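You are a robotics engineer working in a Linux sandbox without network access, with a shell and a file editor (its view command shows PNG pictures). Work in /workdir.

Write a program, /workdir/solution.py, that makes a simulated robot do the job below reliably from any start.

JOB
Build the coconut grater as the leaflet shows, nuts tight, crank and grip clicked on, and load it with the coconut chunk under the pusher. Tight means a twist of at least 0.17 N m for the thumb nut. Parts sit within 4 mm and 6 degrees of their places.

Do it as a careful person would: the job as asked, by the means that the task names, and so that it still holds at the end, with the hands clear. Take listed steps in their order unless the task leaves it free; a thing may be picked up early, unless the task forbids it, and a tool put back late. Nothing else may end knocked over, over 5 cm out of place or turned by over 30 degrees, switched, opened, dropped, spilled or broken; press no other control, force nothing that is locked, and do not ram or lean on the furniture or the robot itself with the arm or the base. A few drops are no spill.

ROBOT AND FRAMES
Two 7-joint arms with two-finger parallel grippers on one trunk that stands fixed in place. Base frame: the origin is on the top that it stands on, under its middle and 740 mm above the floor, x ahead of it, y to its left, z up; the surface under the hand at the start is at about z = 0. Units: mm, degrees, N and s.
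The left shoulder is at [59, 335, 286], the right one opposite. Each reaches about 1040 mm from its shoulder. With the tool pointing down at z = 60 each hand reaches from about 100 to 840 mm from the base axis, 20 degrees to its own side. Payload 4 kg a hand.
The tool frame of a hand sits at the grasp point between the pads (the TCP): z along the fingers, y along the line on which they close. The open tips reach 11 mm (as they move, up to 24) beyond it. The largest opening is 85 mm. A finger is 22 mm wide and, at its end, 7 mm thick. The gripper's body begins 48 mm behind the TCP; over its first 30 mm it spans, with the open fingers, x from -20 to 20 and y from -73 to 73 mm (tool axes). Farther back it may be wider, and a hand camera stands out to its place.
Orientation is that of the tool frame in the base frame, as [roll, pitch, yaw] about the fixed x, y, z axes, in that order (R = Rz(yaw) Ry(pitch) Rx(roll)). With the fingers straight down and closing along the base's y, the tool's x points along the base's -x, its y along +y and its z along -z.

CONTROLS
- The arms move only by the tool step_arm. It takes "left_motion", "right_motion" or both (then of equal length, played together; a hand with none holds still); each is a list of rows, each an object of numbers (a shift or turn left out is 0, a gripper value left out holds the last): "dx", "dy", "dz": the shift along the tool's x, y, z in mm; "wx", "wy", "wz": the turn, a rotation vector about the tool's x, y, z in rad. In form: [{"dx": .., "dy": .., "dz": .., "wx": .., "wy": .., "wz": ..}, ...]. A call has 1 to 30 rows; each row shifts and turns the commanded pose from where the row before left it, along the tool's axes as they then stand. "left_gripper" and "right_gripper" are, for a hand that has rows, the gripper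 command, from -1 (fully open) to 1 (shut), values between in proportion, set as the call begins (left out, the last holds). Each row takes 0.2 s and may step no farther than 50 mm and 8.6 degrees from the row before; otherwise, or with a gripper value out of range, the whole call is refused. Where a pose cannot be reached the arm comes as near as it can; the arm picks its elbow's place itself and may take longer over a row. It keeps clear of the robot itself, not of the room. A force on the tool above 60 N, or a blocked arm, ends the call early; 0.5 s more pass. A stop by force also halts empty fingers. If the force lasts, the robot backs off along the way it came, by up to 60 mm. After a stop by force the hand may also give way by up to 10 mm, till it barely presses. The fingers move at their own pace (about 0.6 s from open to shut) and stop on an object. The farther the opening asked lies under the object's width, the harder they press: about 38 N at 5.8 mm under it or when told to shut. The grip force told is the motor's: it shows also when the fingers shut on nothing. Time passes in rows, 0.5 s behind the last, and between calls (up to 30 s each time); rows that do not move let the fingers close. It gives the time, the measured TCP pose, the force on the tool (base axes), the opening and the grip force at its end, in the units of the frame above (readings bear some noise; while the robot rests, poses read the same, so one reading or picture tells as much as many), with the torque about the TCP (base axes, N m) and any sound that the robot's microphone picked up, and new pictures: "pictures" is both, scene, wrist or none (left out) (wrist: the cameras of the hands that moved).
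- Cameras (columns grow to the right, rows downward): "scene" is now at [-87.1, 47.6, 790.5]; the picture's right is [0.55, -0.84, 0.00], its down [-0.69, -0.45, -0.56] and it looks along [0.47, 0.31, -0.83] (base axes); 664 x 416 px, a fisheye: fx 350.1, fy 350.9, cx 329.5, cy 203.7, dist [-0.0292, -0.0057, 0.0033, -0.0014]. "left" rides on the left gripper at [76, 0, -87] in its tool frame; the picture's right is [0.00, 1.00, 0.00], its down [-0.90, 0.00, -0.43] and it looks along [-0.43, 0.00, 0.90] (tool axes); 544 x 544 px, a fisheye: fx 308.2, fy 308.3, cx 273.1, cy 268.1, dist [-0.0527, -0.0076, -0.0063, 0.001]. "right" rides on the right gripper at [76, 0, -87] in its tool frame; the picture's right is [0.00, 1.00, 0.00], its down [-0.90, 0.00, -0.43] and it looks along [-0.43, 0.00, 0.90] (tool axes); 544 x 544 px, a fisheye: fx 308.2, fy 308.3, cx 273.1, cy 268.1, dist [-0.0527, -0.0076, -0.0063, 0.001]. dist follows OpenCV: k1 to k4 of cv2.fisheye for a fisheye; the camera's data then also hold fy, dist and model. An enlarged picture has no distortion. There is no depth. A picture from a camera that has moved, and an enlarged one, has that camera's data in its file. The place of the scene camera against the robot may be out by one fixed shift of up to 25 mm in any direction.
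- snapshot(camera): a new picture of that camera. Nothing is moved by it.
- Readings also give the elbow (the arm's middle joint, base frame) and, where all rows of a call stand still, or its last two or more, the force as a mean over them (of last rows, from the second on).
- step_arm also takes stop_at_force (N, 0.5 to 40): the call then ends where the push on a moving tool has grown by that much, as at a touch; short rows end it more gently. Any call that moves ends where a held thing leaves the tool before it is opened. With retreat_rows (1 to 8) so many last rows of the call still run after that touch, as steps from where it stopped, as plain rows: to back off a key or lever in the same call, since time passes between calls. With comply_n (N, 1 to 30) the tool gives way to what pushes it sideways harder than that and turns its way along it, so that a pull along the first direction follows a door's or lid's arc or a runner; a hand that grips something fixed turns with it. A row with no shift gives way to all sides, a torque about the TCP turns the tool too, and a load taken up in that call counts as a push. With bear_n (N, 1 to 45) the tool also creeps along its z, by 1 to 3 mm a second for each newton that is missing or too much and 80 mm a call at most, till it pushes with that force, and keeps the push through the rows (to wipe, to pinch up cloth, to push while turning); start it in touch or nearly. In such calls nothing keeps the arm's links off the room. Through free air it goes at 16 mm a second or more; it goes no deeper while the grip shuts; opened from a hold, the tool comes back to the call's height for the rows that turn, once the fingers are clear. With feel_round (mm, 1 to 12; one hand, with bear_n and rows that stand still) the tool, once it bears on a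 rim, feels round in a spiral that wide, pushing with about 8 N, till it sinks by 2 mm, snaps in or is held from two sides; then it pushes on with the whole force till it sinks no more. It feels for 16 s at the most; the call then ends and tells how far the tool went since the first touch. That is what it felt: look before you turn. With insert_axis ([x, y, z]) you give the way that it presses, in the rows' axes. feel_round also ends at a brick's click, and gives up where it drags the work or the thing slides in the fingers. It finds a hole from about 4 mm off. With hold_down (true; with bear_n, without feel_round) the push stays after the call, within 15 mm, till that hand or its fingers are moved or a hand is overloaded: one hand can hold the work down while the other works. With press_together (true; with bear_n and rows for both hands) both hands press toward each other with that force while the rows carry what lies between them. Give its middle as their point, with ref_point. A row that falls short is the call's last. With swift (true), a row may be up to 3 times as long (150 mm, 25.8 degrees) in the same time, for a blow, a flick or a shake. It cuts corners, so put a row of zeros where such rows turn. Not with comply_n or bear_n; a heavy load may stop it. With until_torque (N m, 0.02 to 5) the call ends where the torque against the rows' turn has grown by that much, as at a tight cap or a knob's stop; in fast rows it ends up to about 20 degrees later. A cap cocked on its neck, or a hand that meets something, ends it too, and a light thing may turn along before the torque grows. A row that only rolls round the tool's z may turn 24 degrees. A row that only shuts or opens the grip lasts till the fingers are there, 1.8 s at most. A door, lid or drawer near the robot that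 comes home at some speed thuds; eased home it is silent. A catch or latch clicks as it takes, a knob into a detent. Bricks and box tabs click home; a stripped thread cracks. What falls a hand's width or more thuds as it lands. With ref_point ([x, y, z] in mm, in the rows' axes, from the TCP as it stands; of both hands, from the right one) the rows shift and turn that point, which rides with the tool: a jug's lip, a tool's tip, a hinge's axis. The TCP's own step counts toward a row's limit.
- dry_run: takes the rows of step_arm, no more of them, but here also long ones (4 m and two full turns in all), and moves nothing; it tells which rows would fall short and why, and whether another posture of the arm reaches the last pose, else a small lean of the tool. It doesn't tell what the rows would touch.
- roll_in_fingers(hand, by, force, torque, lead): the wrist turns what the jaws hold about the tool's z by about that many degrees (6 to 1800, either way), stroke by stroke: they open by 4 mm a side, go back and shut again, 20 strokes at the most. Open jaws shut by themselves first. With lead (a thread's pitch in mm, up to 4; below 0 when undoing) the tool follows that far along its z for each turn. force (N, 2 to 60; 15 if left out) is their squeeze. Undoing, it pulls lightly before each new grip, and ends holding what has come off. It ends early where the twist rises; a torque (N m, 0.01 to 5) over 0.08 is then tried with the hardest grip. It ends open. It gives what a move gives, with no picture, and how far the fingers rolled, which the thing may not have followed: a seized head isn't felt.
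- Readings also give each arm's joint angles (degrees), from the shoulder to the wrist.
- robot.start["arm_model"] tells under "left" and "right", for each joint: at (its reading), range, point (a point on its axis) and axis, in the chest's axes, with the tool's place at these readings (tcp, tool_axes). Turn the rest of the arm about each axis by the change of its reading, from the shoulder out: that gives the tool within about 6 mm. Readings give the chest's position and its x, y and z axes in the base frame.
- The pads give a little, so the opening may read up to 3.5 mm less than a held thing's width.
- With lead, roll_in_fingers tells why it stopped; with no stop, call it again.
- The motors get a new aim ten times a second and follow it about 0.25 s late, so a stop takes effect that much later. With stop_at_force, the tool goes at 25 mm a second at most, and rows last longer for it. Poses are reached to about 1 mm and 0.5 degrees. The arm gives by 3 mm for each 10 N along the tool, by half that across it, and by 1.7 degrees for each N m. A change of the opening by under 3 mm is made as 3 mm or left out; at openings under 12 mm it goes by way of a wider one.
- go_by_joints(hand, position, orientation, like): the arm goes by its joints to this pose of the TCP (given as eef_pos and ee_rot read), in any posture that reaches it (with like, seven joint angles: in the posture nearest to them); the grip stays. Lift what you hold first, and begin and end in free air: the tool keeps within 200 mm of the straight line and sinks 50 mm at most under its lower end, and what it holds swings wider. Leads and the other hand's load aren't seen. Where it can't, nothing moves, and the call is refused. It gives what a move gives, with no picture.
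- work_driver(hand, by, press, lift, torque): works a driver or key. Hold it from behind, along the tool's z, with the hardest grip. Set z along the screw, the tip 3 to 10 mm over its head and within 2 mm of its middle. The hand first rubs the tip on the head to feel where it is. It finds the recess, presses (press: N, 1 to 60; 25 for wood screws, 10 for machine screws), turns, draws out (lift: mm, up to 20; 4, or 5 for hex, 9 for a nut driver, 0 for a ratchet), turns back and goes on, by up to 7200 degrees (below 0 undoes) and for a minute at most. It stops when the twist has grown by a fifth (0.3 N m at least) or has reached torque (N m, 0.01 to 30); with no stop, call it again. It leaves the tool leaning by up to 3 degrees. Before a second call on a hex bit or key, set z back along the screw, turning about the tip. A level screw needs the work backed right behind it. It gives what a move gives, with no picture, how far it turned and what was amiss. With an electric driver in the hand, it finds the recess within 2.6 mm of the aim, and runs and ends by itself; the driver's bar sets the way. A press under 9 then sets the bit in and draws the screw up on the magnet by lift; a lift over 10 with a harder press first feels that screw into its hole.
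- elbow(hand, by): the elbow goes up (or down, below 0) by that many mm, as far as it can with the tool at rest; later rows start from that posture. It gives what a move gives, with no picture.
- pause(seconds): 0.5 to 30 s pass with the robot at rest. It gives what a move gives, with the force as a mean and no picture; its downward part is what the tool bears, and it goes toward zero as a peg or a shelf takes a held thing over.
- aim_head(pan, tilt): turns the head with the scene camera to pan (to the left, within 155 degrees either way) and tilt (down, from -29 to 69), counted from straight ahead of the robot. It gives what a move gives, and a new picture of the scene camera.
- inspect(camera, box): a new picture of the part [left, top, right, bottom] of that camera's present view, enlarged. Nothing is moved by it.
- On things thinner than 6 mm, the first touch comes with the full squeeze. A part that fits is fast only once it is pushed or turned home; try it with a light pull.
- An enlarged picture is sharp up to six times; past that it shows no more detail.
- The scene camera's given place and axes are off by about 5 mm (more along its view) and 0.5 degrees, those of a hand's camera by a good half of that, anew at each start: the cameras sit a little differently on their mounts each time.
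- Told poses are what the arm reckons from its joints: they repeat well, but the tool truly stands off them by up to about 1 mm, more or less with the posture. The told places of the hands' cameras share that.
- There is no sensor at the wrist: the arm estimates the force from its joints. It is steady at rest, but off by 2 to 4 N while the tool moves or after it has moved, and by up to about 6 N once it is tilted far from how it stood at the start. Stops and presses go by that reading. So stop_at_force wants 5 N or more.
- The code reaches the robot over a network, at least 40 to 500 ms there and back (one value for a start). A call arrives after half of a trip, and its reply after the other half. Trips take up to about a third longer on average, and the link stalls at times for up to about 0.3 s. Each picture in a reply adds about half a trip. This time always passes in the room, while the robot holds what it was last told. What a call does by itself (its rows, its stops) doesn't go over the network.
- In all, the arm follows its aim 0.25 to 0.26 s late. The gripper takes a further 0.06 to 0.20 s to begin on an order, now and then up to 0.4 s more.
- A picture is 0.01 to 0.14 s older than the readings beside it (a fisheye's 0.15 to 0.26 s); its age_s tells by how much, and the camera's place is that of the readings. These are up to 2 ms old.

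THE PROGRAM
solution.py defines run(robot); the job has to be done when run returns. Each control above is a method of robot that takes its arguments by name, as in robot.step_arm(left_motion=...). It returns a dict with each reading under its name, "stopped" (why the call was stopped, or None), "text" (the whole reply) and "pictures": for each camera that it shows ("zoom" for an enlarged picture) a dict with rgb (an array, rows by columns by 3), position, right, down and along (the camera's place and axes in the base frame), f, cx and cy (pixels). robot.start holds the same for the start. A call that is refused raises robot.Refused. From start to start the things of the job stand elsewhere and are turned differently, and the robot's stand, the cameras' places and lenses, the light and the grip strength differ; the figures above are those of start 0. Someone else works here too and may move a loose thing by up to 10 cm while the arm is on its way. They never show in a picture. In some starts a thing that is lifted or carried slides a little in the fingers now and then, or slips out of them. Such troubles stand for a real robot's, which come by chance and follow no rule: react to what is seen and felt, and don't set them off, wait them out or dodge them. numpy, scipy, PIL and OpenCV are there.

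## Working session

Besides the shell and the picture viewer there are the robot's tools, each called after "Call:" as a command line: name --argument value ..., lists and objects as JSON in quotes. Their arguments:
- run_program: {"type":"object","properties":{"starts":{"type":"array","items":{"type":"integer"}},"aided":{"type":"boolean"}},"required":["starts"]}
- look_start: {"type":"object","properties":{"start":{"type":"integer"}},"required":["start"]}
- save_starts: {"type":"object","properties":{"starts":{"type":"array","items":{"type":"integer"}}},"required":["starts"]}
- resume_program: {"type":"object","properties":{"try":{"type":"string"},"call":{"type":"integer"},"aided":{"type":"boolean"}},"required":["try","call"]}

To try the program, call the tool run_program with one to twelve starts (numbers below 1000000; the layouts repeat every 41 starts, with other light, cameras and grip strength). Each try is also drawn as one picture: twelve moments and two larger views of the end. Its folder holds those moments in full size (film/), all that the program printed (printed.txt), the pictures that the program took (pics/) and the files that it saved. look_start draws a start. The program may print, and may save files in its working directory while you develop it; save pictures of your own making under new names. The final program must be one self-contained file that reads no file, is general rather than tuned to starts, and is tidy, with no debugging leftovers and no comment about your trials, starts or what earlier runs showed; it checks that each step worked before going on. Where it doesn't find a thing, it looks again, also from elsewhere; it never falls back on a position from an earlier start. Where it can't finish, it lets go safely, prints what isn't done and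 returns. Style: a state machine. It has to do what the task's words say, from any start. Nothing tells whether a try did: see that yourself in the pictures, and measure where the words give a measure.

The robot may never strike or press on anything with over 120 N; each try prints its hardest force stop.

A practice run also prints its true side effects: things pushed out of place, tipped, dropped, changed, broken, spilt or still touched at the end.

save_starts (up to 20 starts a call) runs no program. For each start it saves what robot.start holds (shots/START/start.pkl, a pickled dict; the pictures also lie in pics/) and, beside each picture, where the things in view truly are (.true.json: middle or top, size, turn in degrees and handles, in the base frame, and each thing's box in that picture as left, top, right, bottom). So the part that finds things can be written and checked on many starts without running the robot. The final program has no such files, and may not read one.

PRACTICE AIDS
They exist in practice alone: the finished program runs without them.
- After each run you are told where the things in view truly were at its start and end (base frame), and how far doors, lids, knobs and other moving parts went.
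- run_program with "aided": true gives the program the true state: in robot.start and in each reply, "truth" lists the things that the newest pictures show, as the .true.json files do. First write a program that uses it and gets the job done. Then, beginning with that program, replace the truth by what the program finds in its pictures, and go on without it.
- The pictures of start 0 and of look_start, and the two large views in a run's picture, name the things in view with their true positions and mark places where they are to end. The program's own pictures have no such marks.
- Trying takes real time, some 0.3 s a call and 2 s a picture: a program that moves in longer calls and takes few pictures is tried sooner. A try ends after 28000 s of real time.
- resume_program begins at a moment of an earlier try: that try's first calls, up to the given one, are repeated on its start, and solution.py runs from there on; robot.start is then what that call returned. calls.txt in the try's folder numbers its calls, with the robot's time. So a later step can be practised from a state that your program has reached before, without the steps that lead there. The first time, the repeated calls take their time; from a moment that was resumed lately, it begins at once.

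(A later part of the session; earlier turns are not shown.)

```bash
cd /workdir && cat src/e_room.py; grep -n "def pads" -A28 src/*.py | cut -d- -f3- | head -80
```

```text
# ----------------------------------------------------------------------------
# The arms' kinematics, and the room that they must keep clear of.
# ----------------------------------------------------------------------------

class Chain:
    """One arm's joints. Angles are in radians here; everything works on whole batches."""

    SWIVELS = np.radians([0, 20, -20, 45, -45, 75, -75, 110, -110])
    LINKS = [(1, 3, t, 58) for t in (0.45, 0.7)] + [(1, 3, 1.0, 66)] + \
            [(3, 5, t, 57) for t in (0.25, 0.5, 0.75)] + [(3, 5, 1.0, 62)] + [(5, 6, t, 52) for t in (0.35, 0.7)]

    def __init__(self, start, side):
        model, chest = start['arm_model'][side], np.array(start['chest position'])
        self.limits = np.radians(model['range'])
        self.points, self.axes = np.array(model['point']) + chest, unit(model['axis'])
        self.tool = pose(np.array(model['tcp']) + chest, Rotation.from_matrix(np.array(model['tool_axes']).T).as_matrix())
        tools, points, axes = self.forward(-np.radians([model['at']]))
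        self.tool, self.points, self.axes = tools[0], points[0], axes[0]
        self.signs = np.sign(self.axes[np.arange(7), [2, 1, 2, 1, 2, 1, 2]])
        self.radii = np.array([link[3] for link in self.LINKS], float)

    def forward(self, joints):
        """Tool poses, and a point and the direction of each joint's axis."""
        count = len(joints)
        rotation, offset = np.tile(np.eye(3), (count, 1, 1)), np.zeros((count, 3))
        points, axes = np.zeros((count, 7, 3)), np.zeros((count, 7, 3))
        for k in range(7):
            points[:, k], axes[:, k] = rotation @ self.points[k] + offset, rotation @ self.axes[k]
            cross = np.cross(np.eye(3), self.axes[k])
            angle = joints[:, k, None, None]
            rotation = rotation @ (np.eye(3) + np.sin(angle) * cross + (1 - np.cos(angle)) * (cross @ cross))
            offset = points[:, k] - rotation @ self.points[k]
        tools = np.tile(np.eye(4), (count, 1, 1))
        tools[:, :3, :3], tools[:, :3, 3] = rotation @ self.tool[:3, :3], rotation @ self.tool[:3, 3] + offset
        return tools, points, axes

    def seeds(self, targets):
        """Rough postures for each target: every swivel of the elbow, with the wrist bent either way."""
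        heights = self.points[:, 2]
        upper, fore, hand = heights[3] - heights[1], heights[5] - heights[3], self.tool[2, 3] - heights[5]
        index, swivel = (a.ravel() for a in np.meshgrid(np.arange(len(targets)), self.SWIVELS))
        wrist = targets[index, :3, 3] - hand * targets[index, :3, 2] - self.points[1]
        bend = np.arccos(np.clip(((wrist ** 2).sum(1) - upper ** 2 - fore ** 2) / (2 * upper * fore), -1, 1))
        vx, vy, vz = fore * np.sin(bend) * np.cos(swivel), fore * np.sin(bend) * np.sin(swivel), upper + fore * np.cos(bend)
        lean = np.arccos(np.clip(wrist[:, 2] / np.hypot(vx, vz), -1, 1)) - np.arctan2(vx, vz)
        pan = np.arctan2(wrist[:, 1], wrist[:, 0]) - np.arctan2(vy, vx * np.cos(lean) + vz * np.sin(lean))
        forearm = (Rotation.from_euler('ZYZ', np.stack([pan, lean, swivel], 1))
                   * Rotation.from_rotvec(bend[:, None] * Y)).as_matrix()
        rest = forearm.transpose(0, 2, 1) @ targets[index, :3, :3] @ self.tool[:3, :3].T
        a, b, c = np.arctan2(rest[:, 1, 2], rest[:, 0, 2]), np.arccos(np.clip(rest[:, 2, 2], -1, 1)), np.arctan2(rest[:, 2, 1], -rest[:, 2, 0])
        joints = np.concatenate([np.stack([pan, lean, swivel, bend, a, b, c], 1),
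                                 np.stack([pan, lean, swivel, bend, a + np.pi, -b, c + np.pi], 1)])
        joints = (joints * self.signs + np.pi) % (2 * np.pi) - np.pi
        usable = self.margin(joints) > 0
        return np.tile(index, 2)[usable], joints[usable]

    def track(self, joints, targets, rounds=4):
        """Moves postures to their targets with the least joint motion; tells which arrive."""
        for _ in range(rounds + 1):
            tools, points, axes = self.forward(joints)
            twist = Rotation.from_matrix(targets[:, :3, :3] @ tools[:, :3, :3].transpose(0, 2, 1)).as_rotvec()
            miss = np.concatenate([(targets[:, :3, 3] - tools[:, :3, 3]) / 300, twist], 1)
            if np.abs(miss).max() < 0.002:
                break
            columns = np.concatenate([np.cross(axes, tools[:, None, :3, 3] - points) / 300, axes], 2)
            step = columns @ np.linalg.solve(columns.transpose(0, 2, 1) @ columns + 2e-3 * np.eye(6), miss[..., None])
            joints = joints + np.clip(step[..., 0], -0.4, 0.4)
        return joints, np.abs(miss).max(1) < 0.01, self.link_spheres(points)

    def link_spheres(self, points):
        return np.stack([points[:, a] + t * (points[:, b] - points[:, a]) for a, b, t, _ in self.LINKS], 1)

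    def margin(self, joints):
        """Degrees left before the nearest joint limit."""
        return np.degrees(np.minimum(joints - self.limits[:, 0], self.limits[:, 1] - joints).min(-1))

    def strain(self, joints):
        """A price for postures near limits or with the wrist straight, and for a swivelled arm."""
        room = np.degrees(np.minimum(joints - self.limits[:, 0], self.limits[:, 1] - joints))
        angles = np.degrees(np.abs(joints))
        return ((np.maximum((30, 20, 30, 15, 30, 18, 30) - room, 0) / 8) ** 2).sum(-1) \
            + (np.maximum(25 - angles[..., 5], 0) / 10) ** 2 \
            + (np.maximum(-np.degrees(joints[..., 1]) * self.signs[1] - 20, 0) / 8) ** 2 \
            + (angles[..., 2] / 70) ** 2 + (angles[..., 4] / 100) ** 2 + (angles[..., 0] / 120) ** 2


class Solids:
    """Boxes, rods, pipes and balls, for the distance of spheres from them."""

    def __init__(self, entries=(), balls=()):
        self.entries, self.balls = list(entries), list(balls)

    def add(self, T, solids):
        self.entries += [(T @ shift(*middle), half, radius) for middle, half, radius in solids]
        return self

    def __add__(self, other):
        return Solids(self.entries + other.entries, self.balls + other.balls)

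    def hulls(self):
        """The corners of a convex body round each solid."""
        signs = np.array([(a, b, c) for a in (-1, 1) for b in (-1, 1) for c in (-1, 1)])
        prism = np.array([level(angle) + c * Z for angle in range(0, 360, 30) for c in (-1, 1)])
        return [apply(T, half * (prism if radius else signs)) for T, half, radius in self.entries] \
            + [ball[:3] + ball[3] * prism for ball in self.balls]

    def clearance(self, centres, radii, far=60.0):
        """For each batch of spheres (batches, spheres, 3), the least distance to any solid."""
        least = np.full(len(centres), float(far))
        if not len(centres):
            return least
        centres = centres.astype(np.float32)
        low, high = centres.min(1) - radii.max() - far, centres.max(1) + radii.max() + far
        for T, half, radius in self.entries:
            extent = np.abs(T[:3, :3]) @ half
            near = np.flatnonzero(((high > T[:3, 3] - extent) & (low < T[:3, 3] + extent)).all(1))
            if not len(near):
                continue
            local = np.abs((centres[near] - T[:3, 3].astype(np.float32)) @ T[:3, :3].astype(np.float32))
            if radius:
                out = np.hypot(local[..., 0], local[..., 1])
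                across = out - radius if radius == half[0] else np.maximum(out - half[0], radius - out)
            else:
                a, b = local[..., 0] - half[0], local[..., 1] - half[1]
                across = np.hypot(np.maximum(a, 0), np.maximum(b, 0)) + np.minimum(np.maximum(a, b), 0)
            along = local[..., 2] - half[2]
            distance = np.hypot(np.maximum(across, 0), np.maximum(along, 0)) + np.minimum(np.maximum(across, along), 0)
            least[near] = np.minimum(least[near], (distance - radii).min(1))
        for ball in self.balls:
            near = np.flatnonzero(((high > ball[:3] - ball[3]) & (low < ball[:3] + ball[3])).all(1))
            distance = np.linalg.norm(centres[near] - ball[:3].astype(np.float32), axis=2) - ball[3]
            least[near] = np.minimum(least[near], (distance - radii).min(1))
        return least


def cover(solids, T):
    """Spheres that roughly cover a part's solids, in the frame in which the part has pose T."""
    balls = []
    for middle, half, rounded in solids:
        radius = max(half.min(), 6.0)
        spans = [np.linspace(-r, r, math.ceil(r / radius) + 1) if r > 0.5 else [0] for r in half - radius]
        points = np.stack(np.meshgrid(*spans), -1).reshape(-1, 3).astype(float)
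        if rounded and half[0] > radius:
            points[:, :2] /= np.maximum(np.linalg.norm(points[:, :2], axis=1, keepdims=True) / (half[0] - radius), 1)
        balls += [(*p, 1.15 * radius) for p in apply(T, points + middle)]
    return np.array(balls)


def crowding(clearance, wanted):
    """A price that rises as the clearance falls short of the one wanted, without bound at a touch."""
    return np.where(clearance > 0, 3 * np.maximum(1 - clearance / wanted, 0) ** 2, np.inf)


src/c_parts.py:13:def pads(width, layers=(0.4, 7.1)):
    """The pads, in slabs between these distances from the opening."""
    tip = tip_reach(width)
    side = [(11, tip - 37.6)] + [(6 + 5 * math.cos(a), tip - 5 + 5 * math.sin(a)) for a in np.linspace(0, np.pi / 2, 6)]
    side += [(-x, z) for x, z in side[::-1]]
    faces = [sign * (width / 2 + np.array(pair)) for sign in (1, -1) for pair in zip(layers, layers[1:])]
    return [loft([[(0, inner, tip - 15)] * len(side), [(x, inner, z) for x, z in side],
                  [(x, outer, z) for x, z in side], [(0, outer, tip - 15)] * len(side)]) for inner, outer in faces]


def linkage(width):
    """Triangles round all of the gripper but its pads: what it hides from its own camera."""
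    tip, face = tip_reach(width), width / 2
    pieces = [block((-11.5, -42, -100), (11.5, 42, -48))]
    for sign in (1, -1):
        sections = [(8, face + 7, face + 14, tip - 6), (9, face + 7, face + 14, tip - 37),
                    (15, face - 1, face + 31, tip - 39), (20, 5, 72, -78)]
        rings = [[(x, sign * a, z), (-x, sign * a, z), (-x, sign * b, z), (x, sign * b, z)] for x, a, b, z in sections]
        pieces.append(loft([[np.mean(rings[0], 0)] * 4, *rings, [np.mean(rings[-1], 0)] * 4]))
    return np.concatenate([p.vertices[p.faces] for p in pieces])


def hand_spheres(width):
    """Spheres (x, y, z, radius) in the tool frame that cover the hand, with a little room to spare."""
    tip, face = tip_reach(width), width / 2
    balls = []
    for s in (1, -1):
        balls += [(x, s * (face + 3.5), tip - back, 3.6) for x in (-7.2, 0, 7.2) for back in (3.8, 12, 22, 33)]
        balls += [(0, s * (face + 7), tip - back, 7.5) for back in (13, 22, 32)]
```

```bash
cd /workdir && sed -n 1,290p src/i_choice.py
```

```text
# ----------------------------------------------------------------------------
# Choosing which hand takes a part how, and whether it is set down on the way.
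# ----------------------------------------------------------------------------

LOOK = shift(0, 0, -105)
HOVER = shift(-20, 0, -65)
LEAD_IN = 9.0
STROKE = 30.0
NUDGE = 60.0
SHUT = Grasp(np.eye(4), 0.0, 0.0, 0.0)
PAD_CORNERS = Shape(pads(24)).corners
CHUTE_GRASPS = grasps((0, 0, 62), -Z, Y, 41.5, 14, (-30, -45, -15), spare=20, best_tilt=-30)
CRANK_PIN_GRASPS = grasps((0, 0, 16.5), -Y, X, 7.5, 8.5, (15, 30, 45), spare=20, best_tilt=30, side_cost=1.5)

CRAMPED = 12.0
SET_DOWN_PRICE = 6.0
FAILURE_PRICE = 4.0
NUDGE_PRICE = 6.0
TUMBLE_PRICE = 60.0


@dataclass
class Plan:
    """A hand, its grasp, which of the part's like sides it is used on, the tool's path and the postures at its ends.

    spot: the pose in which the part is to be set down. helper: the plan for the other hand to steady the grater.
    """
    arm: Arm
    grasp: Grasp
    turned: np.ndarray
    path: np.ndarray
    first: np.ndarray
    last: np.ndarray
    price: float
    spot: np.ndarray = None
    helper: 'Plan' = None


class Ways:
    """Paths of the tool, each for one of the grasps, one of the part's like sides and one of its places."""

    def __init__(self, grasps, paths, grasp=0, turned=np.eye(4), place=0, prices=None):
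        self.grasps, self.paths, self.prices = grasps, paths, prices
        self.grasp, self.place = np.broadcast_to(grasp, len(paths)), np.broadcast_to(place, len(paths))
        self.turned = np.broadcast_to(turned, (len(paths), 4, 4))

    def priced(self, part, carrying, around, built, spare=(0, -6)):
        """Prices the paths by the room that they leave the hand, and its load between the keys carrying.

        spare: the least room that the hand and the load must keep from the things around.
        """
        self.prices = np.full(len(self.paths), np.inf)
        for k in np.unique(self.grasp):
            grasp, live = self.grasps[k], np.flatnonzero(self.grasp == k)
            hand, load = hand_spheres(grasp.opening), cover(part.kind.solids, inverse(grasp.tool))
            live = live[above_table(self.paths[live], np.concatenate([hand, hand_spheres(grasp.width)])) > 0.3]
            self.prices[live] = grasp.cost / 2
            for spheres, keys, solids, least, wanted in ((hand, slice(None), around, spare[0], 20),
                                                         (hand, slice(None), built, 0, 5),
                                                         (load, carrying, around, spare[1], 10)):
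                live = live[np.isfinite(self.prices[live])]
                if len(live):
                    room = room_for(self.paths[live, keys], spheres, solids)
                    self.prices[live] += 2 * crowding(room - least, wanted - least)
        return self


class Options:
    """The postures in which an arm can follow ways."""

    def __init__(self, arm, ways, solids, helper=None):
        found = postures(arm, ways.paths, ways.prices, solids, 5000)
        self.arm, self.ways, self.helper = arm, ways, helper
        self.path, self.first, self.last, self.price = found.path, found.first, found.last, found.price
        self.place, self.grasp = ways.place[self.path], ways.grasp[self.path]

    def cheapest(self, places=1):
        """The least price for each place and grasp."""
        table = np.full((places, len(self.ways.grasps)), np.inf)
        np.minimum.at(table, (self.place, self.grasp), self.price)
        return table

    def plans(self, onward=0.0, spots=None):
        """The best few plans from where the arm is, at most two for a path."""
        totals = self.price + onward + effort(self.arm.joints[None], self.first)[0]
        chosen = []
        for k in np.argsort(totals)[:200]:
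            if np.isfinite(totals[k]) and len(chosen) < 8 and (self.path[chosen] == self.path[k]).sum() < 2:
                chosen.append(k)
        return [Plan(self.arm, self.ways.grasps[self.grasp[k]], self.ways.turned[self.path[k]], self.ways.paths[self.path[k]],
                     self.first[k], self.last[k], totals[k], None if spots is None else spots[self.place[k]], self.helper)
                for k in chosen]


def lifted(tool):
    return moved(tool, max(70, 210 - tool[2, 3]) * Z)


def exits(scene, part):
    """Shifts that free a part which is stuck on the way to its seat, or lies under the grater; none if it may go straight up."""
    if part.host is None or not part.host.fitted:
        return []
    off = part.pose[:3, 3] - part.target[:3, 3]
    if np.linalg.norm(np.cross(off, part.inward)) < 6 and np.linalg.norm(off) < part.travel + 3:
        return [-part.inward * (part.travel + LEAD_IN)]
    shifts = np.array([200 * Z] + [90 * level(way) + rise * Z for rise in (65, 25) for way in range(0, 360, 45)])
    paths = np.array([(moved(part.pose, 10 * s / s[2] * min(s[2] / 50, 1)), moved(part.pose, s)) for s in shifts])
    room = np.minimum(room_for(paths, cover(part.kind.solids, np.eye(4)), scene.built(part) + scene.around(part)), 4)
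    ranks = np.argsort(-room, kind='stable')[:5]
    return [] if room[0] > room.max() - 1 else list(shifts[ranks[room[ranks] > room.max() - 2]])


def table_ways(scene, part, grasps, places=None):
    """Paths that take the part from where it lies, or from other places; backward, they put it there."""
    turns, shifts = np.array(part.kind.symmetries), exits(scene, part) if places is None else []
    turned = turns[:, None] @ np.array([g.settling if places is None else np.eye(4) for g in grasps])
    tools = (part.pose[None] if places is None else places)[:, None, None] @ turned @ np.array([g.tool for g in grasps])
    upright = (tools[..., 2, 2] < -0.25) & (np.abs(tools[..., 2, 1]) < 0.45)
    place, side, grasp, way = np.nonzero(upright[..., None].repeat(len(shifts) or 1, -1))
    paths = [(T @ LOOK, T, moved(T, shifts[k]) if shifts else lifted(T)) for T, k in zip(tools[place, side, grasp], way)]
    ways = Ways(grasps, np.reshape(paths, (-1, 3, 4, 4)), grasp, turned[side, grasp], place)
    around, load = scene.around(part), cover(part.kind.solids, part.pose)
    overlap = min(around.clearance(load[None, :, :3], load[:, 3])[0], 0) if places is None else 0
    return ways.priced(part, slice(1, 3), around, scene.built(part), (0, overlap - 6))


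def tumble_ways(scene, part, grasp, cell):
    """Paths that let the part go just over the table, so far tilted that it falls on another side; and its poses there."""
    tools = np.array([pose(cell) @ turn(Z, yaw) @ turn(level(way), tilt) @ turn(Y, 180)
                      for yaw in range(0, 360, 45) for way in range(0, 360, 45) for tilt in (40, 52, 64)])
    lowest = (part.corners(inverse(grasp.tool)) @ tools[:, 2, :3].T).min(0)
    tools[:, 2, 3] += np.maximum(3 - lowest, 4 - above_table(tools[:, None], hand_spheres(grasp.opening)))
    spots = tools @ inverse(grasp.tool)
    ways = Ways([grasp], np.array([(lifted(T), T, T @ LOOK) for T in tools]), place=np.arange(len(tools)))
    ways.priced(part, slice(0, 2), scene.around(part), scene.built(part))
    ways.prices += (tools[:, 2, 3] + lowest) / 3 + 25 * spots[:, 2, :3] @ part.pose[2, :3]
    return ways, spots


def nudge_ways(scene, part):
    """Paths on which the shut fingers come down beside the part and push it toward where there is more room."""
    hand, solids, corners = hand_spheres(0), scene.around(part) + scene.built(part), part.corners()
    load, (bottom, top) = cover(part.kind.solids, part.pose), np.percentile(corners[:, 2], (0, 100))
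    tools = np.array([turn(level(way), tilt) @ turn(Z, roll) @ turn(Y, 180) @ shift(0, 0, 4 - tip_reach(0))
                      for way, tilt in [(0, 0)] + [(way, tilt) for way in range(0, 360, 30) for tilt in (22, 42, 60)]
                      for roll in range(0, 360, 30)])
    lowest = max(bottom, 0) + 1.5 - above_table(tools[:, None], hand)

    def merit(spot):
        room = solids.clearance((spot + np.array([0, 60, 150])[:, None] * Z)[None], np.zeros(3), 120)[0]
        return room - 0.25 * np.linalg.norm(spot[:2] - (340, 0)) - 1.5 * max(170 - spot[0], 0)

    paths, prices = [], []
    for way in map(level, range(0, 360, 30)):
        gain = merit(part.middle + NUDGE * way) - merit(part.middle)
        here, along = room_for(np.array([(np.eye(4), pose(reach * way)) for reach in (0, NUDGE)]), load, solids)
        for z in np.arange(top - 12, bottom - 18, -30) if gain > -5 and along > min(here, 0) - 3 else ():
            start = part.middle + way * (((corners[corners[:, 2] > z - 20] - part.middle) @ way).min() - 14)
            for T in (moved(T, (*start[:2], max(z, least))) for T, least in zip(tools, lowest) if least < top - 5):
                paths.append((T @ LOOK, T, moved(T, (NUDGE + 8) * way), moved(T, NUDGE * way) @ LOOK))
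                prices.append((NUDGE - gain) / 8 + max(z, 0) / 15)
    paths, prices, body = np.reshape(paths, (-1, 4, 4, 4)), np.array(prices), scene.solids(lambda p: p is part)
    for keys, things, wanted in (([1, 1], solids, 12), ([0, 1], body, 4), ([0, 1, 2, 3], solids, 12)):
        live = np.isfinite(prices)
        if live.any():
            prices[live] += crowding(room_for(paths[live][:, keys], hand, things), wanted)
    return Ways([SHUT], paths, prices=prices)


def fit_path(part, home):
    """The tool's poses for a fitting: hovering, about to enter, letting go, drawn back."""
    before = moved(home, -part.inward * (part.travel + LEAD_IN))
    if part.fastening == 'drops':
        mouth = apply(part.host.pose, part.host.kind.shape.high * Z)[2]
        home = moved(home, max(mouth + 3 - apply(home, PAD_CORNERS)[:, 2].min(), 0) * Z)
    hover = before @ HOVER
    return moved(hover, -part.inward * max((hover - before)[:3, 3] @ part.inward, 0)), before, home, home @ LOOK


def fit_ways(scene, part, grasps, beside):
    turns = np.array(part.turns or part.kind.symmetries)
    homes = part.target @ turns[:, None] @ np.array([g.tool for g in grasps])
    side, grasp = np.nonzero((homes[..., 2, 2] < 0.1) & [g.fitting for g in grasps])
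    paths = np.reshape([fit_path(part, home) for home in homes[side, grasp]], (-1, 4, 4, 4))
    ways = Ways(grasps, paths, grasp, turns[side])
    ways.priced(part, slice(0, 3), scene.around(part) + beside, scene.built(part), (4, 4))
    if part.fastening == 'screws':
        ways.paths = np.concatenate([paths, paths[:, 2:3] @ turn(Z, STROKE), paths[:, 2:3] @ turn(Z, -STROKE)], 1)
    return ways


def steady_plans(scene, part, arm):
    """Ways to hold the grater by its chute, leaning away from the crank."""
    hood = scene.hood
    paths = np.array([(hood.ideal @ g.tool @ LOOK, hood.ideal @ g.tool) for g in CHUTE_GRASPS])
    ways = Ways(CHUTE_GRASPS, paths, np.arange(len(paths)))
    ways.priced(hood, slice(0, 2), scene.around(part), Solids())
    return Options(arm, ways, scene.around(part) + scene.built(part)).plans()


def handle_arc(grip):
    """How far the crank's handle is from where it hangs, at steps on its way there."""
    crank = grip.host
    places = [(crank.pose @ turn(Z, -angle) @ grip.seat)[:3, 3] for angle in np.linspace(0, crank.swung, 7)]
    return np.array(places) - places[-1]


def swing_ways(scene, beside):
    """Paths that take the crank by its handle and lead it round, the hand not turning, till it hangs."""
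    grip, crank = scene.grip, scene.grip.host
    grasps = [g for g in grip.kind.grasps if g.fitting] if grip.fitted else CRANK_PIN_GRASPS
    turns = np.array(grip.kind.symmetries)
    tools = grip.ideal @ turns[:, None] @ np.array([g.tool for g in grasps])
    side, grasp = np.nonzero(tools[..., 2, 2] < 0.1)
    arcs = [[moved(T, offset) for offset in handle_arc(grip)] for T in tools[side, grasp]]
    paths = np.array([(arc[0] @ LOOK, *arc[::2], arc[-1] @ LOOK) for arc in arcs])
    ways = Ways(grasps, paths, grasp, turns[side])
    built = scene.built(crank).add(crank.pose, crank.kind.solids[:1])
    return ways.priced(grip, slice(1, 5), scene.around() + beside, built, (4, 0))


def free_places(scene, part):
    """Poses in which the part could lie on free patches of the table."""
    cells = GRID[::6, ::6][(scene.area & (GRID[..., 0] > 60))[::6, ::6]]
    solids = scene.around(part) + scene.workspace() + Solids(balls=[np.append(scene.due.middle, 90)] * (part is not scene.due))
    room = solids.clearance(cells[:, None] + np.array([10, 60, 150])[:, None] * Z, np.zeros(3), 200) - part.kind.shape.radius
    merit = np.where(room > 10, np.minimum(room, 85) - 0.06 * np.linalg.norm(cells - (340, 0, 0), axis=1), -np.inf)
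    places = []
    for _ in range(3):
        if np.isfinite(merit.max()):
            cell = cells[merit.argmax()]
            merit[np.linalg.norm(cells - cell, axis=1) < 160] = -np.inf
            for rest in part.kind.rests:
                period = 360 / len(part.kind.symmetries) if abs(rest[2, 2]) > 0.99 else 360
                places += [pose(cell) @ turn(Z, yaw) @ rest for yaw in np.arange(0, period, 45)]
    return np.reshape(places, (-1, 4, 4))


class Planner:
    """Finds the ways to handle one part."""

    def __init__(self, scene, part, arms):
        self.scene, self.part, self.arms = scene, part, arms
        self.due = part is scene.due
        self.later = scene.ahead(part)

    def other(self, arm):
        return self.arms[arm is self.arms[0]]

    def options(self, arm, ways):
        other = self.other(arm)
        return Options(arm, ways, self.scene.around(self.part) + self.scene.built(self.part) + arm_solids(other, other.rest))

    def at_grater(self, scene, arm, make_ways, steadied):
        """The options for work on the grater, on ways made to pass the other hand, which steadies it if that is asked."""
        part, other = scene.parts[self.scene.parts.index(self.part)], self.other(arm)
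        helpers = steady_plans(scene, part, other)[::2] if steadied else [None]
        tried = []
        for helper in helpers or [None]:
            beside = arm_solids(other, other.rest, *((helper.first, helper.last) if helper else ()))
            ways = make_ways(beside)
            ways.prices += helper.price / 2 if helper else 0.0 if helpers else np.inf
            tried.append(Options(arm, ways, scene.around(part) + scene.built(part) + beside, helper))
            if tried[-1].cheapest().min() < CRAMPED / 2:
                break
        return min(tried, key=lambda options: options.cheapest().min())

    def fittings(self, arm, grasps):
        """The options for fitting the part when it is due."""
        part = self.later.parts[self.scene.parts.index(self.part)]
        return self.at_grater(self.later, arm, partial(fit_ways, self.later, part, grasps), part.fastening == 'clicks')

    def swing_plans(self):
        """Ways to lead the crank round, the best first."""
        plans = [plan for arm in self.arms for plan in self.at_grater(self.scene, arm, partial(swing_ways, self.scene), True).plans()]
        return sorted(plans, key=lambda plan: plan.price + plan.arm.resting)

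    def penalties(self, arm, grasps):
        """For each grasp, a price for the times that it has failed with this arm."""
        return np.array([FAILURE_PRICE * sum(side == arm.side and g is grasp for side, g in self.part.failures) for grasp in grasps])

    def stops(self):
        """Poses to set the part down in, the price of going on from each, and the prices of each arm and grasp there."""
        grasps, places = self.part.kind.grasps, free_places(self.scene, self.part)
        ways = table_ways(self.scene, self.part, grasps, places)
        there = np.array([self.options(arm, ways).cheapest(len(places)) for arm in self.arms])
        fitting = np.array([self.fittings(arm, grasps).cheapest() + self.penalties(arm, grasps) for arm in self.arms])
        fitting = fitting if self.due else np.minimum(fitting, 40)
        onward = SET_DOWN_PRICE + (there + fitting).min((0, 2))
        again = (there + onward[:, None]).min(1, keepdims=True, initial=np.inf)
```

```bash
cd /workdir && for r in runs/05[68]_start*; do echo -n "$(basename $r | cut -c1-3,10-) "; grep -h "audit" $r/log.txt | tail -1 | sed 's/.*audit //; s/ t90//g; s/\(bowl\|drum\|nut\|grip\)\(\[[^]]*\]\) y-\?[0-9]*/\1\2/g; s/ t0//g; s/chunk.*//'; done; ls runs/058_start112/state_06* runs/058_start99/state_06[34]*; cat dev/build.py; cat dev/e28.py | head -40
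```

```text
056107 bowl[1,1,0] post[-1,-1,0] y0 pin[0,-2,0] y1 t3 cradle[-1,-1,0] y0 drum[1,-1,0] hood[0,-1,1] y0 nut[-1,0,1] nut[0,0,1] crank[0,0,0] y106 grip[0,1,1] 
05682 bowl[-1,0,0] post[0,1,0] y-180 pin[0,-1,0] y-1 t3 cradle[0,1,0] y-1 drum[-1,1,1] hood[0,0,1] y-1 nut[-1,1,1] nut[1,1,1] crank[-1,0,0] y99 grip[-1,0,1] 
05683 bowl[1,1,0] post[-1,1,0] y0 pin[0,-1,0] y0 t3 cradle[0,1,0] y0 drum[1,1,1] t91 hood[-1,1,1] y0 nut[-1,1,1] nut[-1,1,1] crank[0,0,0] y-106 t91 grip[0,-1,1] t91 
05684 bowl[0,0,0] post[-1,1,1] y-180 pin[-1,-1,0] y1 t3 cradle[-1,1,0] y0 drum[1,2,0] hood[0,1,1] y0 nut[-1,1,1] nut[-2,1,1] crank[1,2,0] y-108 grip[1,2,1] 
05686 bowl[-1,1,0] post[-1,1,0] y-180 pin[1,0,0] y0 t3 cradle[-1,1,0] y0 drum[-1,1,1] hood[0,1,1] y0 nut[0,2,1] nut[-1,2,1] crank[-1,2,0] y-98 grip[-1,1,1] 
05688 bowl[0,1,0] post[1,1,1] y-180 pin[1,-1,0] y0 t3 cradle[0,1,0] y-1 drum[2,0,1] t91 hood[1,0,1] y0 nut[0,1,1] nut[1,1,1] crank[2,0,0] y-176 t91 grip[2,-1,1] t91 
05689 bowl[1,1,0] post[1,0,1] y0 pin[0,-2,0] y0 t3 cradle[0,0,0] y1 drum[-1,1,1] hood[1,-1,1] y0 nut[2,0,1] nut[-1,0,1] crank[-1,0,1] y-81 grip[-1,0,2] 
05690 bowl[1,0,0] post[0,1,0] y0 pin[0,-1,0] y1 t3 cradle[-1,1,0] y-1 drum[0,0,1] t91 hood[0,0,1] y0 nut[-1,1,1] nut[0,1,1] crank[0,0,0] y-160 t91 grip[-1,-1,1] t91 
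05691 bowl[0,-2,0] post[-1,1,0] y0 pin[0,-1,0] y1 t3 cradle[-1,1,0] y0 drum[1,1,0] hood[0,1,1] y1 nut[-1,1,1] nut[-1,1,1] crank[2,2,0] y96 grip[2,4,1] 
05693 bowl[-1,0,0] post[0,1,0] y0 pin[0,-1,0] y173 t108 cradle[-1,1,0] y0 drum[-3,1,1] hood[-1,0,1] y0 nut[-1,1,1] nut[-1,1,1] crank[-2,-2,0] y-93 grip[-3,-5,2] 
05694 bowl[0,0,0] post[0,1,0] y-180 pin[0,0,0] y0 t3 cradle[0,2,0] y0 drum[0,1,0] hood[1,1,1] y0 nut[0,2,1] nut[0,2,1] crank[0,1,0] y150 grip[0,1,1] 
05696 bowl[-1,0,0] post[1,0,0] y0 pin[0,-1,0] y0 t3 cradle[0,1,0] y0 drum[2,0,1] hood[1,0,1] y0 nut[0,1,1] nut[0,0,1] crank[2,0,0] y-101 grip[1,-2,1] 
058100 bowl[0,1,0] post[0,0,0] y-180 pin[1,-1,0] y0 t3 cradle[-1,0,0] y0 drum[-1,0,1] t91 hood[0,-1,1] y0 nut[0,0,1] nut[-1,0,1] crank[-1,-1,0] y-131 t91 grip[-2,-1,1] t91 
058101 bowl[1,0,0] post[0,0,1] y-180 pin[1,-1,0] y1 t3 cradle[0,0,0] y0 drum[1,0,1] hood[1,0,1] y0 nut[1,1,1] nut[0,1,1] crank[2,3,1] y96 grip[1,4,1] 
058102 bowl[1,-1,0] post[0,0,1] y-180 pin[1,-2,0] y-1 t3 cradle[0,0,0] y0 drum[-1,0,1] hood[0,0,1] y0 nut[0,0,1] nut[0,0,1] crank[0,-1,1] y-95 grip[-1,-1,2] 
058103 bowl[0,2,0] post[0,1,0] y0 pin[1,-2,0] y0 t3 cradle[-1,0,0] y0 drum[-3,0,1] hood[-1,0,1] y-1 nut[-1,1,1] nut[0,1,1] crank[-2,1,0] y104 grip[-2,1,1] 
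058104 bowl[0,-1,0] post[0,0,0] y-180 pin[1,-2,0] y0 t3 cradle[-1,0,0] y0 drum[1,1,1] t91 hood[0,0,1] y0 nut[0,0,1] nut[0,0,1] crank[1,0,0] y-148 t91 grip[0,0,0] t91 
058105 bowl[0,0,0] post[0,1,1] y-180 pin[1,-1,0] y-1 t3 cradle[-1,1,0] y0 drum[0,0,1] t91 hood[-1,0,1] y0 nut[-1,1,1] nut[-1,1,1] crank[0,1,0] y-179 t91 grip[-1,1,1] t91 
058106 bowl[1,0,0] post[0,1,0] y0 pin[1,-1,0] y2 t3 cradle[-1,1,0] y0 drum[2,1,1] t91 hood[0,0,1] y0 nut[0,1,1] nut[-1,1,1] crank[1,0,0] y-124 t91 grip[1,0,1] t91 
058108 bowl[2,1,0] post[1,0,1] y0 pin[1,-1,0] y0 t3 cradle[0,0,0] y0 drum[2,1,1] hood[0,0,1] y0 nut[0,1,1] nut[0,1,1] crank[2,1,0] y151 grip[1,2,1] 
058109 bowl[1,1,0] post[0,1,0] y0 pin[0,-1,0] y0 t3 cradle[-1,1,0] y0 drum[2,1,1] hood[0,1,1] y0 nut[-1,1,1] nut[-1,1,1] crank[2,0,1] y-136 grip[2,1,1] 
058112 bowl[1,-2,0] post[0,0,0] y-180 pin[0,-1,0] y-1 t3 cradle[0,-1,0] y0 drum[0,-1,1] hood[0,-1,1] y0 nut[0,-1,1] nut[0,-1,1] crank[1,-1,1] y119 grip[1,0,1] 
05898 bowl[-1,1,0] post[-1,1,0] y0 pin[0,-1,0] y1 t3 cradle[-1,1,0] y0 drum[-2,1,1] hood[0,0,1] y0 nut[-1,1,1] nut[-2,1,1] crank[-2,2,0] y97 grip[-2,3,1] 
05899 bowl[1,0,0] post[0,-1,0] y0 pin[1,-1,0] y0 t3 cradle[0,0,0] y0 drum[2,-1,1] hood[0,-1,1] y-1 nut[0,0,1] nut[0,0,1] crank[2,-1,1] y94 grip[2,-1,2] 
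runs/058_start112/state_0604_CHOOSE.pkl
runs/058_start112/state_0608_GRASP.pkl
runs/058_start112/state_0616_CARRY.pkl
runs/058_start112/state_0620_STEADY.pkl
runs/058_start112/state_0628_ALIGN.pkl
runs/058_start112/state_0633_INSERT.pkl
runs/058_start112/state_0635_CLICK.pkl
runs/058_start112/state_0640_RELEASE.pkl
runs/058_start112/state_0647_VERIFY.pkl
runs/058_start112/state_0648_CHOOSE.pkl
runs/058_start112/state_0651_GRASP.pkl
runs/058_start112/state_0659_CARRY.pkl
runs/058_start112/state_0661_ALIGN.pkl
runs/058_start112/state_0664_INSERT.pkl
runs/058_start112/state_0666_RELEASE.pkl
runs/058_start112/state_0670_VERIFY.pkl
runs/058_start112/state_0671_CHOOSE.pkl
runs/058_start112/state_0674_GRASP.pkl
runs/058_start112/state_0682_CARRY.pkl
runs/058_start112/state_0686_ALIGN.pkl
runs/058_start112/state_0689_INSERT.pkl
runs/058_start112/state_0691_RELEASE.pkl
runs/058_start112/state_0695_VERIFY.pkl
runs/058_start112/state_0696_CHOOSE.pkl
runs/058_start112/state_0696_FINISH.pkl
runs/058_start112/state_0698_DONE.pkl
runs/058_start99/state_0631_CARRY.pkl
runs/058_start99/state_0634_ALIGN.pkl
runs/058_start99/state_0637_INSERT.pkl
runs/058_start99/state_0639_RELEASE.pkl
runs/058_start99/state_0643_VERIFY.pkl
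runs/058_start99/state_0644_CHOOSE.pkl
runs/058_start99/state_0646_GRASP.pkl
"""build.py [dev|exp.py] [run:start:call[:STATE]]  -> solution.py ; no args = final program"""
import sys,glob,pickle,base64,zlib
src=''.join(open(f).read() for f in sorted(glob.glob('/workdir/src/*.py')))
args=sys.argv[1:]
if args:
    src+=open('/workdir/dev/hook.py').read()
    for a in args:
        if a.endswith('.py'): src+='\n'+open('/workdir/dev/'+a).read()
        elif ':' in a:
            r,s,c,*st=a.split(':'); d=glob.glob(f'/workdir/runs/{int(r):03d}_start{s}')[0]
            f=sorted(glob.glob(f'{d}/state_{int(c):04d}_{st[0] if st else "*"}.pkl'))[0]; print(f)
            blob=dict(first=pickle.load(open(d+'/first.pkl','rb')),state=open(f,'rb').read())
            src+='\nBLOB=%r\n'%base64.b64encode(zlib.compress(pickle.dumps(blob))).decode()
compile(src,'solution.py','exec')
open('/workdir/solution.py','w').write(src); print(len(src.split('\n')),'lines')
# practice only: nudges every part once, then moves it with a rough grasp
DEV.update(mishaps=20,cpu=2500,simtime=3000)
class DevJob(Job):
    def errands(self):
        done=DEV.setdefault('done',{}); DEV['searches']=0
        for k in (6,3,9,10,7,5,4,11,12,2,1):
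            p=self.scene.parts[k]; pl=Planner(self.scene,p,self.arms)
            while done.get(k,0)<2:
                done[k]=done.get(k,0)+1
                if done[k]==1:
                    ways=nudge_ways(self.scene,p); ways.prices+=[3*(T[1][2,2]<-0.9) for T in ways.paths] if k%2 else 0
                    plans=[q for a in self.arms for q in pl.options(a,ways).plans()]
                else:
                    g=[x for x in p.kind.rough_grasps if gap(x.settling,np.eye(4))[1]>(18 if (k+int(self.scene.base.pose[0,3]))%2 else 1)]
                    g=g if (k+int(self.scene.base.pose[0,3]))%2 else [x for x in g if gap(x.settling,np.eye(4))[1]<18]
                    plans=[q for f in pl.fetchings(g) for q in f.plans()]
                plans.sort(key=lambda q:q.price)
                P('TEST',p.kind.label,'nudge' if done[k]==1 else 'rough',len(plans),p.middle.round(),(plans[0].path[2]-plans[0].path[1])[:3,3].round() if plans else '',round(gap(plans[0].grasp.settling,np.eye(4))[1]) if plans else '')
                if plans: yield p,plans
        self.scene.due.mapped=True
```

```bash
cd /workdir && sed -n 1,125p src/j_body.py; sed -n 125,242p src/h_scene.py; grep -n "^def locate" -A48 src/d_view.py
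```

```text
# ----------------------------------------------------------------------------
# The two arms moving about, and looking for the parts.
# ----------------------------------------------------------------------------

class Body:
    def __init__(self, robot, scene):
        self.link, self.scene = Link(robot), scene
        self.arms = [Arm(self.link, side) for side in ('left', 'right')]

    def other(self, arm):
        return self.arms[arm is self.arms[0]]

    def travel(self, arm, joints):
        """Takes the arm to a posture, if there is a way; after a refusal in other legs, and farther from the other arm."""
        other = self.other(arm)
        for attempt in range(3):
            if np.abs(arm.joints - joints).max() < 0.01:
                return True
            solids = self.scene.around() + self.scene.built() + arm_solids(other, other.joints, margin=35 * attempt)
            way = route(arm, arm.joints, joints, solids)
            if way is None and self.edge_away(arm, solids):
                way = route(arm, arm.joints, joints, solids)
            if way is None:
                return False
            if all(arm.go(posture, attempt) for posture in way):
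                return True
            if other.resting and np.array_equal(arm.balked, joints) and joints is not arm.rest:
                arm.shunned.append(arm.tool_at(joints))
                return False
        return False

    def edge_away(self, arm, solids):
        """Moves a hemmed-in hand a short straight way to where it has more room; tells whether it did."""
        ends = steps_off(arm.tool, 70)
        here = room_toward(arm, arm.tool[None], solids)[0]
        room = np.where(room_toward(arm, ends, solids) > min(here, 5) - 1, room_toward(arm, ends, solids, 0.8), -np.inf)
        if not room.max() > here + 5:
            return False
        arm.feel(ends[room.argmax()], 15)
        return True

    def park(self, arm):
        return arm.resting or self.travel(arm, arm.rest)

    def park_both(self):
        return all([self.park(arm) for arm in self.arms + self.arms[:1]][1:])

    def reach(self, arm, joints):
        """Parks the other arm and takes this one to a posture, by way of its own rest if need be."""
        if arm.shuns(arm.tool_at(joints)) or not (self.park(self.other(arm)) or self.park_both()):
            return False
        if self.travel(arm, joints):
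            return True
        return not (arm.resting or arm.shuns(arm.tool_at(joints))) and self.park(arm) and self.travel(arm, joints)

    def see(self, target, distance, slants):
        """Brings a hand's camera to where it sees a point from about one of the slants; gives that arm."""
        solids, choices = self.scene.around() + self.scene.built(), []
        for arm in self.arms:
            other = self.other(arm)
            tools, prices = vantages(arm, target, distance, slants)
            prices = prices + crowding(room_for(np.stack([tools, tools], 1), arm.spheres(), solids) - 5, 20)
            found = postures(arm, tools[:, None], prices, solids + arm_solids(other, other.rest), 200)
            totals = found.price + effort(arm.joints[None], found.first)[0] + (0 if other.resting else 1)
            choices += [(totals[k], arm, found.first[k]) for k in np.argsort(totals)[:3]]
        return next((arm for _, arm, joints in sorted(choices, key=lambda c: c[0]) if self.reach(arm, joints)), None)


class Scout:
    """Finds the parts on the table."""

    FAIR, SURE = 0.66, 0.92

    def __init__(self, body, scene):
        self.body, self.scene = body, scene
        self.sightings = []

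    def overview(self, arm):
        other = self.body.other(arm)
        return Overview(arm.look_wide(), (STAND + arm_solids(other, other.joints)).hulls())

    def look_over(self, target, distance, slant, all_rests=False):
        """Looks for the missing parts round a point, enlarging each thing that is not yet known."""
        scene = self.scene
        arm = self.body.see(target, distance, [slant])
        if arm is None:
            return None
        overview, tried = self.overview(arm), []
        kinds = dict.fromkeys(scene.appearance(part) for part in scene.parts if part.lost)
        wanted = [(kind, rest) for kind in kinds for rest in kind.rests[:None if all_rests else kind.usual]]
        for _ in range(20):
            known = [part.corners() for part in scene.parts if part.known] + \
                    [apply(s.pose, s.kind.shape.corners) for s in self.sightings if s.merit > self.SURE]
            blob = next((b for b in overview.blobs(scene.area, known) if np.linalg.norm(b.mean(0) - target) < 0.57 * distance
                         and all(np.linalg.norm(b.mean(0) - middle) > 6 for middle in tried)), None)
            if blob is None:
                break
            tried.append(blob.mean(0))
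            self.examine(arm, blob, wanted)
        return overview

    def look_over_plate(self, slant):
        """Looks whether a missing part has fallen on the base's plate or into the bowl."""
        scene = self.scene
        arm = self.body.see(scene.base.middle, 340, [slant])
        if arm is None:
            return
        view = arm.look(scene.base.corners())
        known = [apply(part.pose, piece.vertices) for part in scene.parts[1:] if part.known
                 for piece in part.kind.shape.pieces if len(piece.vertices)]
        wanted = [(part.kind, rest) for part in scene.parts if part.lost for rest in part.kind.rests]
        for blob in plate_blobs(view, scene.base.pose, known) + [apply(scene.bowl.target, BOWL_FLOOR)] * scene.bowl.fitted:
            self.examine(arm, blob, wanted)

    def examine(self, arm, blob, wanted):
        view = arm.look(np.concatenate([blob + 14 * level(angle) for angle in range(0, 360, 90)]))
        sighting = recognise(view, blob, wanted)
        if sighting and self.scene.base.known:
            sighting = self.bettered(self.scene.screened(view, about=sighting.middle), sighting)
        if sighting and sighting.merit > self.FAIR:
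            self.sightings.append(sighting)

    def bettered(self, view, sighting, part=None):
        """A poor sighting, put right if its part leans on the grater or on another part."""
        if not 0.3 < sighting.merit < self.SURE:
    def __init__(self):
        self.parts = leaflet()
        self.furniture = Solids()
        self.clutter = Solids().add(np.eye(4), [box((0, -900, 0), (700, 900, 170))])
        self.area = self.heights = None
        self.lookouts, self.decoys = [], []

    @property
    def base(self):
        return self.parts[0]

    @property
    def bowl(self):
        return self.parts[1]

    @property
    def hood(self):
        return self.parts[-1].host

    @property
    def grip(self):
        return self.parts[-3]

    @property
    def due(self):
        return next((part for part in self.parts if not part.fitted), None)

    def furnish(self, ys, fronts):
        """Sets up the walls beside the table, the leaflets that lean at its back, the stand, and a bar to winding round it.

        From the shoulders up, the walls leave at least the room that the resting arms take.
        """
        left, right = ys[-1] + 8, ys[0] + 5
        self.furniture = Solids().add(np.eye(4), [
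            box((-900, left, -100), (1100, 900, 240)), box((-900, max(left, RESTING_SPAN), 240), (1100, 900, 1600)),
            box((-900, -900, -100), (1100, right, 240)), box((-900, -900, 240), (1100, min(right, -RESTING_SPAN), 1600)),
            box((fronts.max() + 190, -900, -100), (1200, 900, 1600)), box((-900, -30, 0), (0, 30, 900))]) + STAND
        for span in np.array_split(np.arange(len(ys)), min(len(ys), 6)):
            self.furniture.add(shift(fronts[span].min() + 3) @ turn(Y, 26.6),
                               [box((0, ys[span[0]] - 15, -20), (120, ys[span[-1]] + 15, 300))])
        x, y = GRID[..., 0], GRID[..., 1]
        rear = np.median(fronts) - TABLE_DEPTH
        self.area = (y > right + 20) & (y < left - 16) & (x < np.interp(y, ys, fronts) - 8) & (x > rear + 18)
        depths = 30 + (np.median(fronts) - 30) * np.array([0.25, 0.75])
        self.lookouts = [np.array([x, y, 20]) for k, y in enumerate(np.linspace(left - 155, right + 150, 4))
                         for x in np.roll(depths, k)]

    def sort_clutter(self, focus=None):
        """Takes the parts that lie where they were surveyed off the map of heights; the rest of it is clutter.

        The clutter round a focus is boxed in tightly.
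        """
        cells = GRID[::3, ::3]
        probes = cells.reshape(-1, 1, 3) + np.array([8, 30, 55])[:, None] * Z
        near = self.solids(lambda part: part.known and part.trace is None).clearance(probes, np.zeros(3)) < 22
        self.heights[near.reshape(self.heights.shape)] = 0
        labels = cv2.connectedComponents((self.heights > 0).astype(np.uint8))[1]
        tight = np.isin(labels, [] if focus is None else labels[np.linalg.norm(cells - focus, axis=2) < 130])
        self.clutter = Solids().add(np.eye(4), boxes_round(self.heights * ~tight) + tiles_round(self.heights * tight))
        for decoy in self.decoys:
            self.clutter.add(decoy.pose, decoy.kind.solids)

    def solids(self, chosen):
        solids = Solids()
        for part in self.parts:
            if part.pose is not None and part.held is None and chosen(part):
                solids.add(part.pose, part.kind.solids)
        return solids

    def around(self, but=None):
        """All that stands round the grater."""
        return self.furniture + self.clutter + self.solids(lambda p: not p.fitted and p is not but)

    def built(self, but=None):
        return self.solids(lambda p: p.fitted and but not in p.lineage)

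    def workspace(self):
        """The room that the grater will take, with that for sliding in the pin, the crank and its grip."""
        return Solids().add(self.base.pose, [box((-95, -60, 0), (95, 60, 60)), box((-5, -150, 0), (85, 70, 280)),
                                             box((85, -45, 0), (230, 45, 280))])

    def group(self, part):
        """The part and all that is fitted on it."""
        return [p for p in self.parts if p is part or (p.fitted and part in p.lineage)]

    def appearance(self, part):
        """The part's kind, in the shape that it has with all that is fitted on it."""
        group = self.group(part)
        if len(group) == 1:
            return part.kind
        pieces = [piece.placed(inverse(part.pose) @ p.pose) for p in group for piece in p.kind.shape.pieces]
        return replace(part.kind, shape=Shape(pieces))

    def move(self, part, T):
        if part.pose is not None:
            for p in self.group(part)[1:]:
                p.pose = T @ inverse(part.pose) @ p.pose
        part.pose = T

    def ahead(self, part):
        """A copy of the scene as it will be when that part is due."""
        scene = copy.copy(self)
        scene.parts = [copy.copy(p) for p in self.parts]
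        for k, p in enumerate(scene.parts[1:], 1):
            p.host = scene.parts[self.parts.index(p.host)]
            if k < self.parts.index(part) and not p.fitted:
                p.pose, p.fitted, p.held = p.target, True, None
        return scene

    def screened(self, view, *shown, about=None):
        """The view, knowing that parts near the ones shown, or about a point, may hide them."""
        about = shown[0].middle if about is None else about
        near = [p for p in self.parts if p.known and p not in shown and np.linalg.norm(p.middle - about) < 260]
        twin = copy.copy(view)
        twin.screens = np.concatenate([view.screens] + [apply(p.pose, p.kind.shape.triangles) for p in near])
        return twin


172:def locate(views, shape, guess, spread, frame=None, seeds=3):
173-    """Refines a pose; spread is how far it may be off along and about the axes of frame (mm, degrees)."""
174-    frame = shift(*apply(guess, shape.middle)) if frame is None else frame
175-    spread = np.concatenate([spread[:3], np.radians(spread[3:])])
176-    local = inverse(frame) @ guess
177-
178-    def place(values):
179-        return frame @ from_twist(values) @ local
180-
181-    lever = np.linalg.norm(apply(local, shape.corners), axis=1).max()
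182-    extents = 2 * spread * (1, 1, 1, lever, lever, lever)
183-    pitch = 0.9
184-    while np.prod(2 * (extents // pitch) + 1) > 4000:
185-        pitch *= 1.15
186-    axes = [np.arange(-(e // pitch), e // pitch + 1) * pitch for e in extents]
187-    grid = np.stack(np.meshgrid(*axes, indexing='ij'), -1).reshape(-1, 6)
188-    twists = grid / (1, 1, 1, lever, lever, lever)
189-    moves = np.tile(np.eye(4), (len(grid), 1, 1))
190-    moves[:, :3, 3], moves[:, :3, :3] = twists[:, :3], Rotation.from_rotvec(twists[:, 3:]).as_matrix()
191-    merit = sum(scan(view, shape, frame @ moves @ local, 0.6 * pitch) for view in views) / len(views)
192-    merit -= 0.01 * ((twists / np.maximum(spread, 1e-9)) ** 2).sum(1)
193-    results = []
194-    for _ in range(seeds):
195-        k = merit.argmax()
196-        if results and merit[k] < 0.75 * top:
197-            break
198-        top = merit[k] if not results else top
199-        reaches = [r for r in (3.0, 2.0) if r < 1.5 * pitch] + [1.4, 1.0, 0.7]
200-        values, score = fit([(view, shape, place) for view in views], spread, reaches, twists[k])
201-        results.append((score - 0.005 * ((values / np.maximum(spread, 1e-9)) ** 2).sum(), score, place(values)))
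202-        merit[np.linalg.norm(grid - grid[k], axis=1) < 2.1 * pitch] = -1
203-    _, score, found = max(results, key=lambda r: r[0])
204-    return found, score
205-
206-
```

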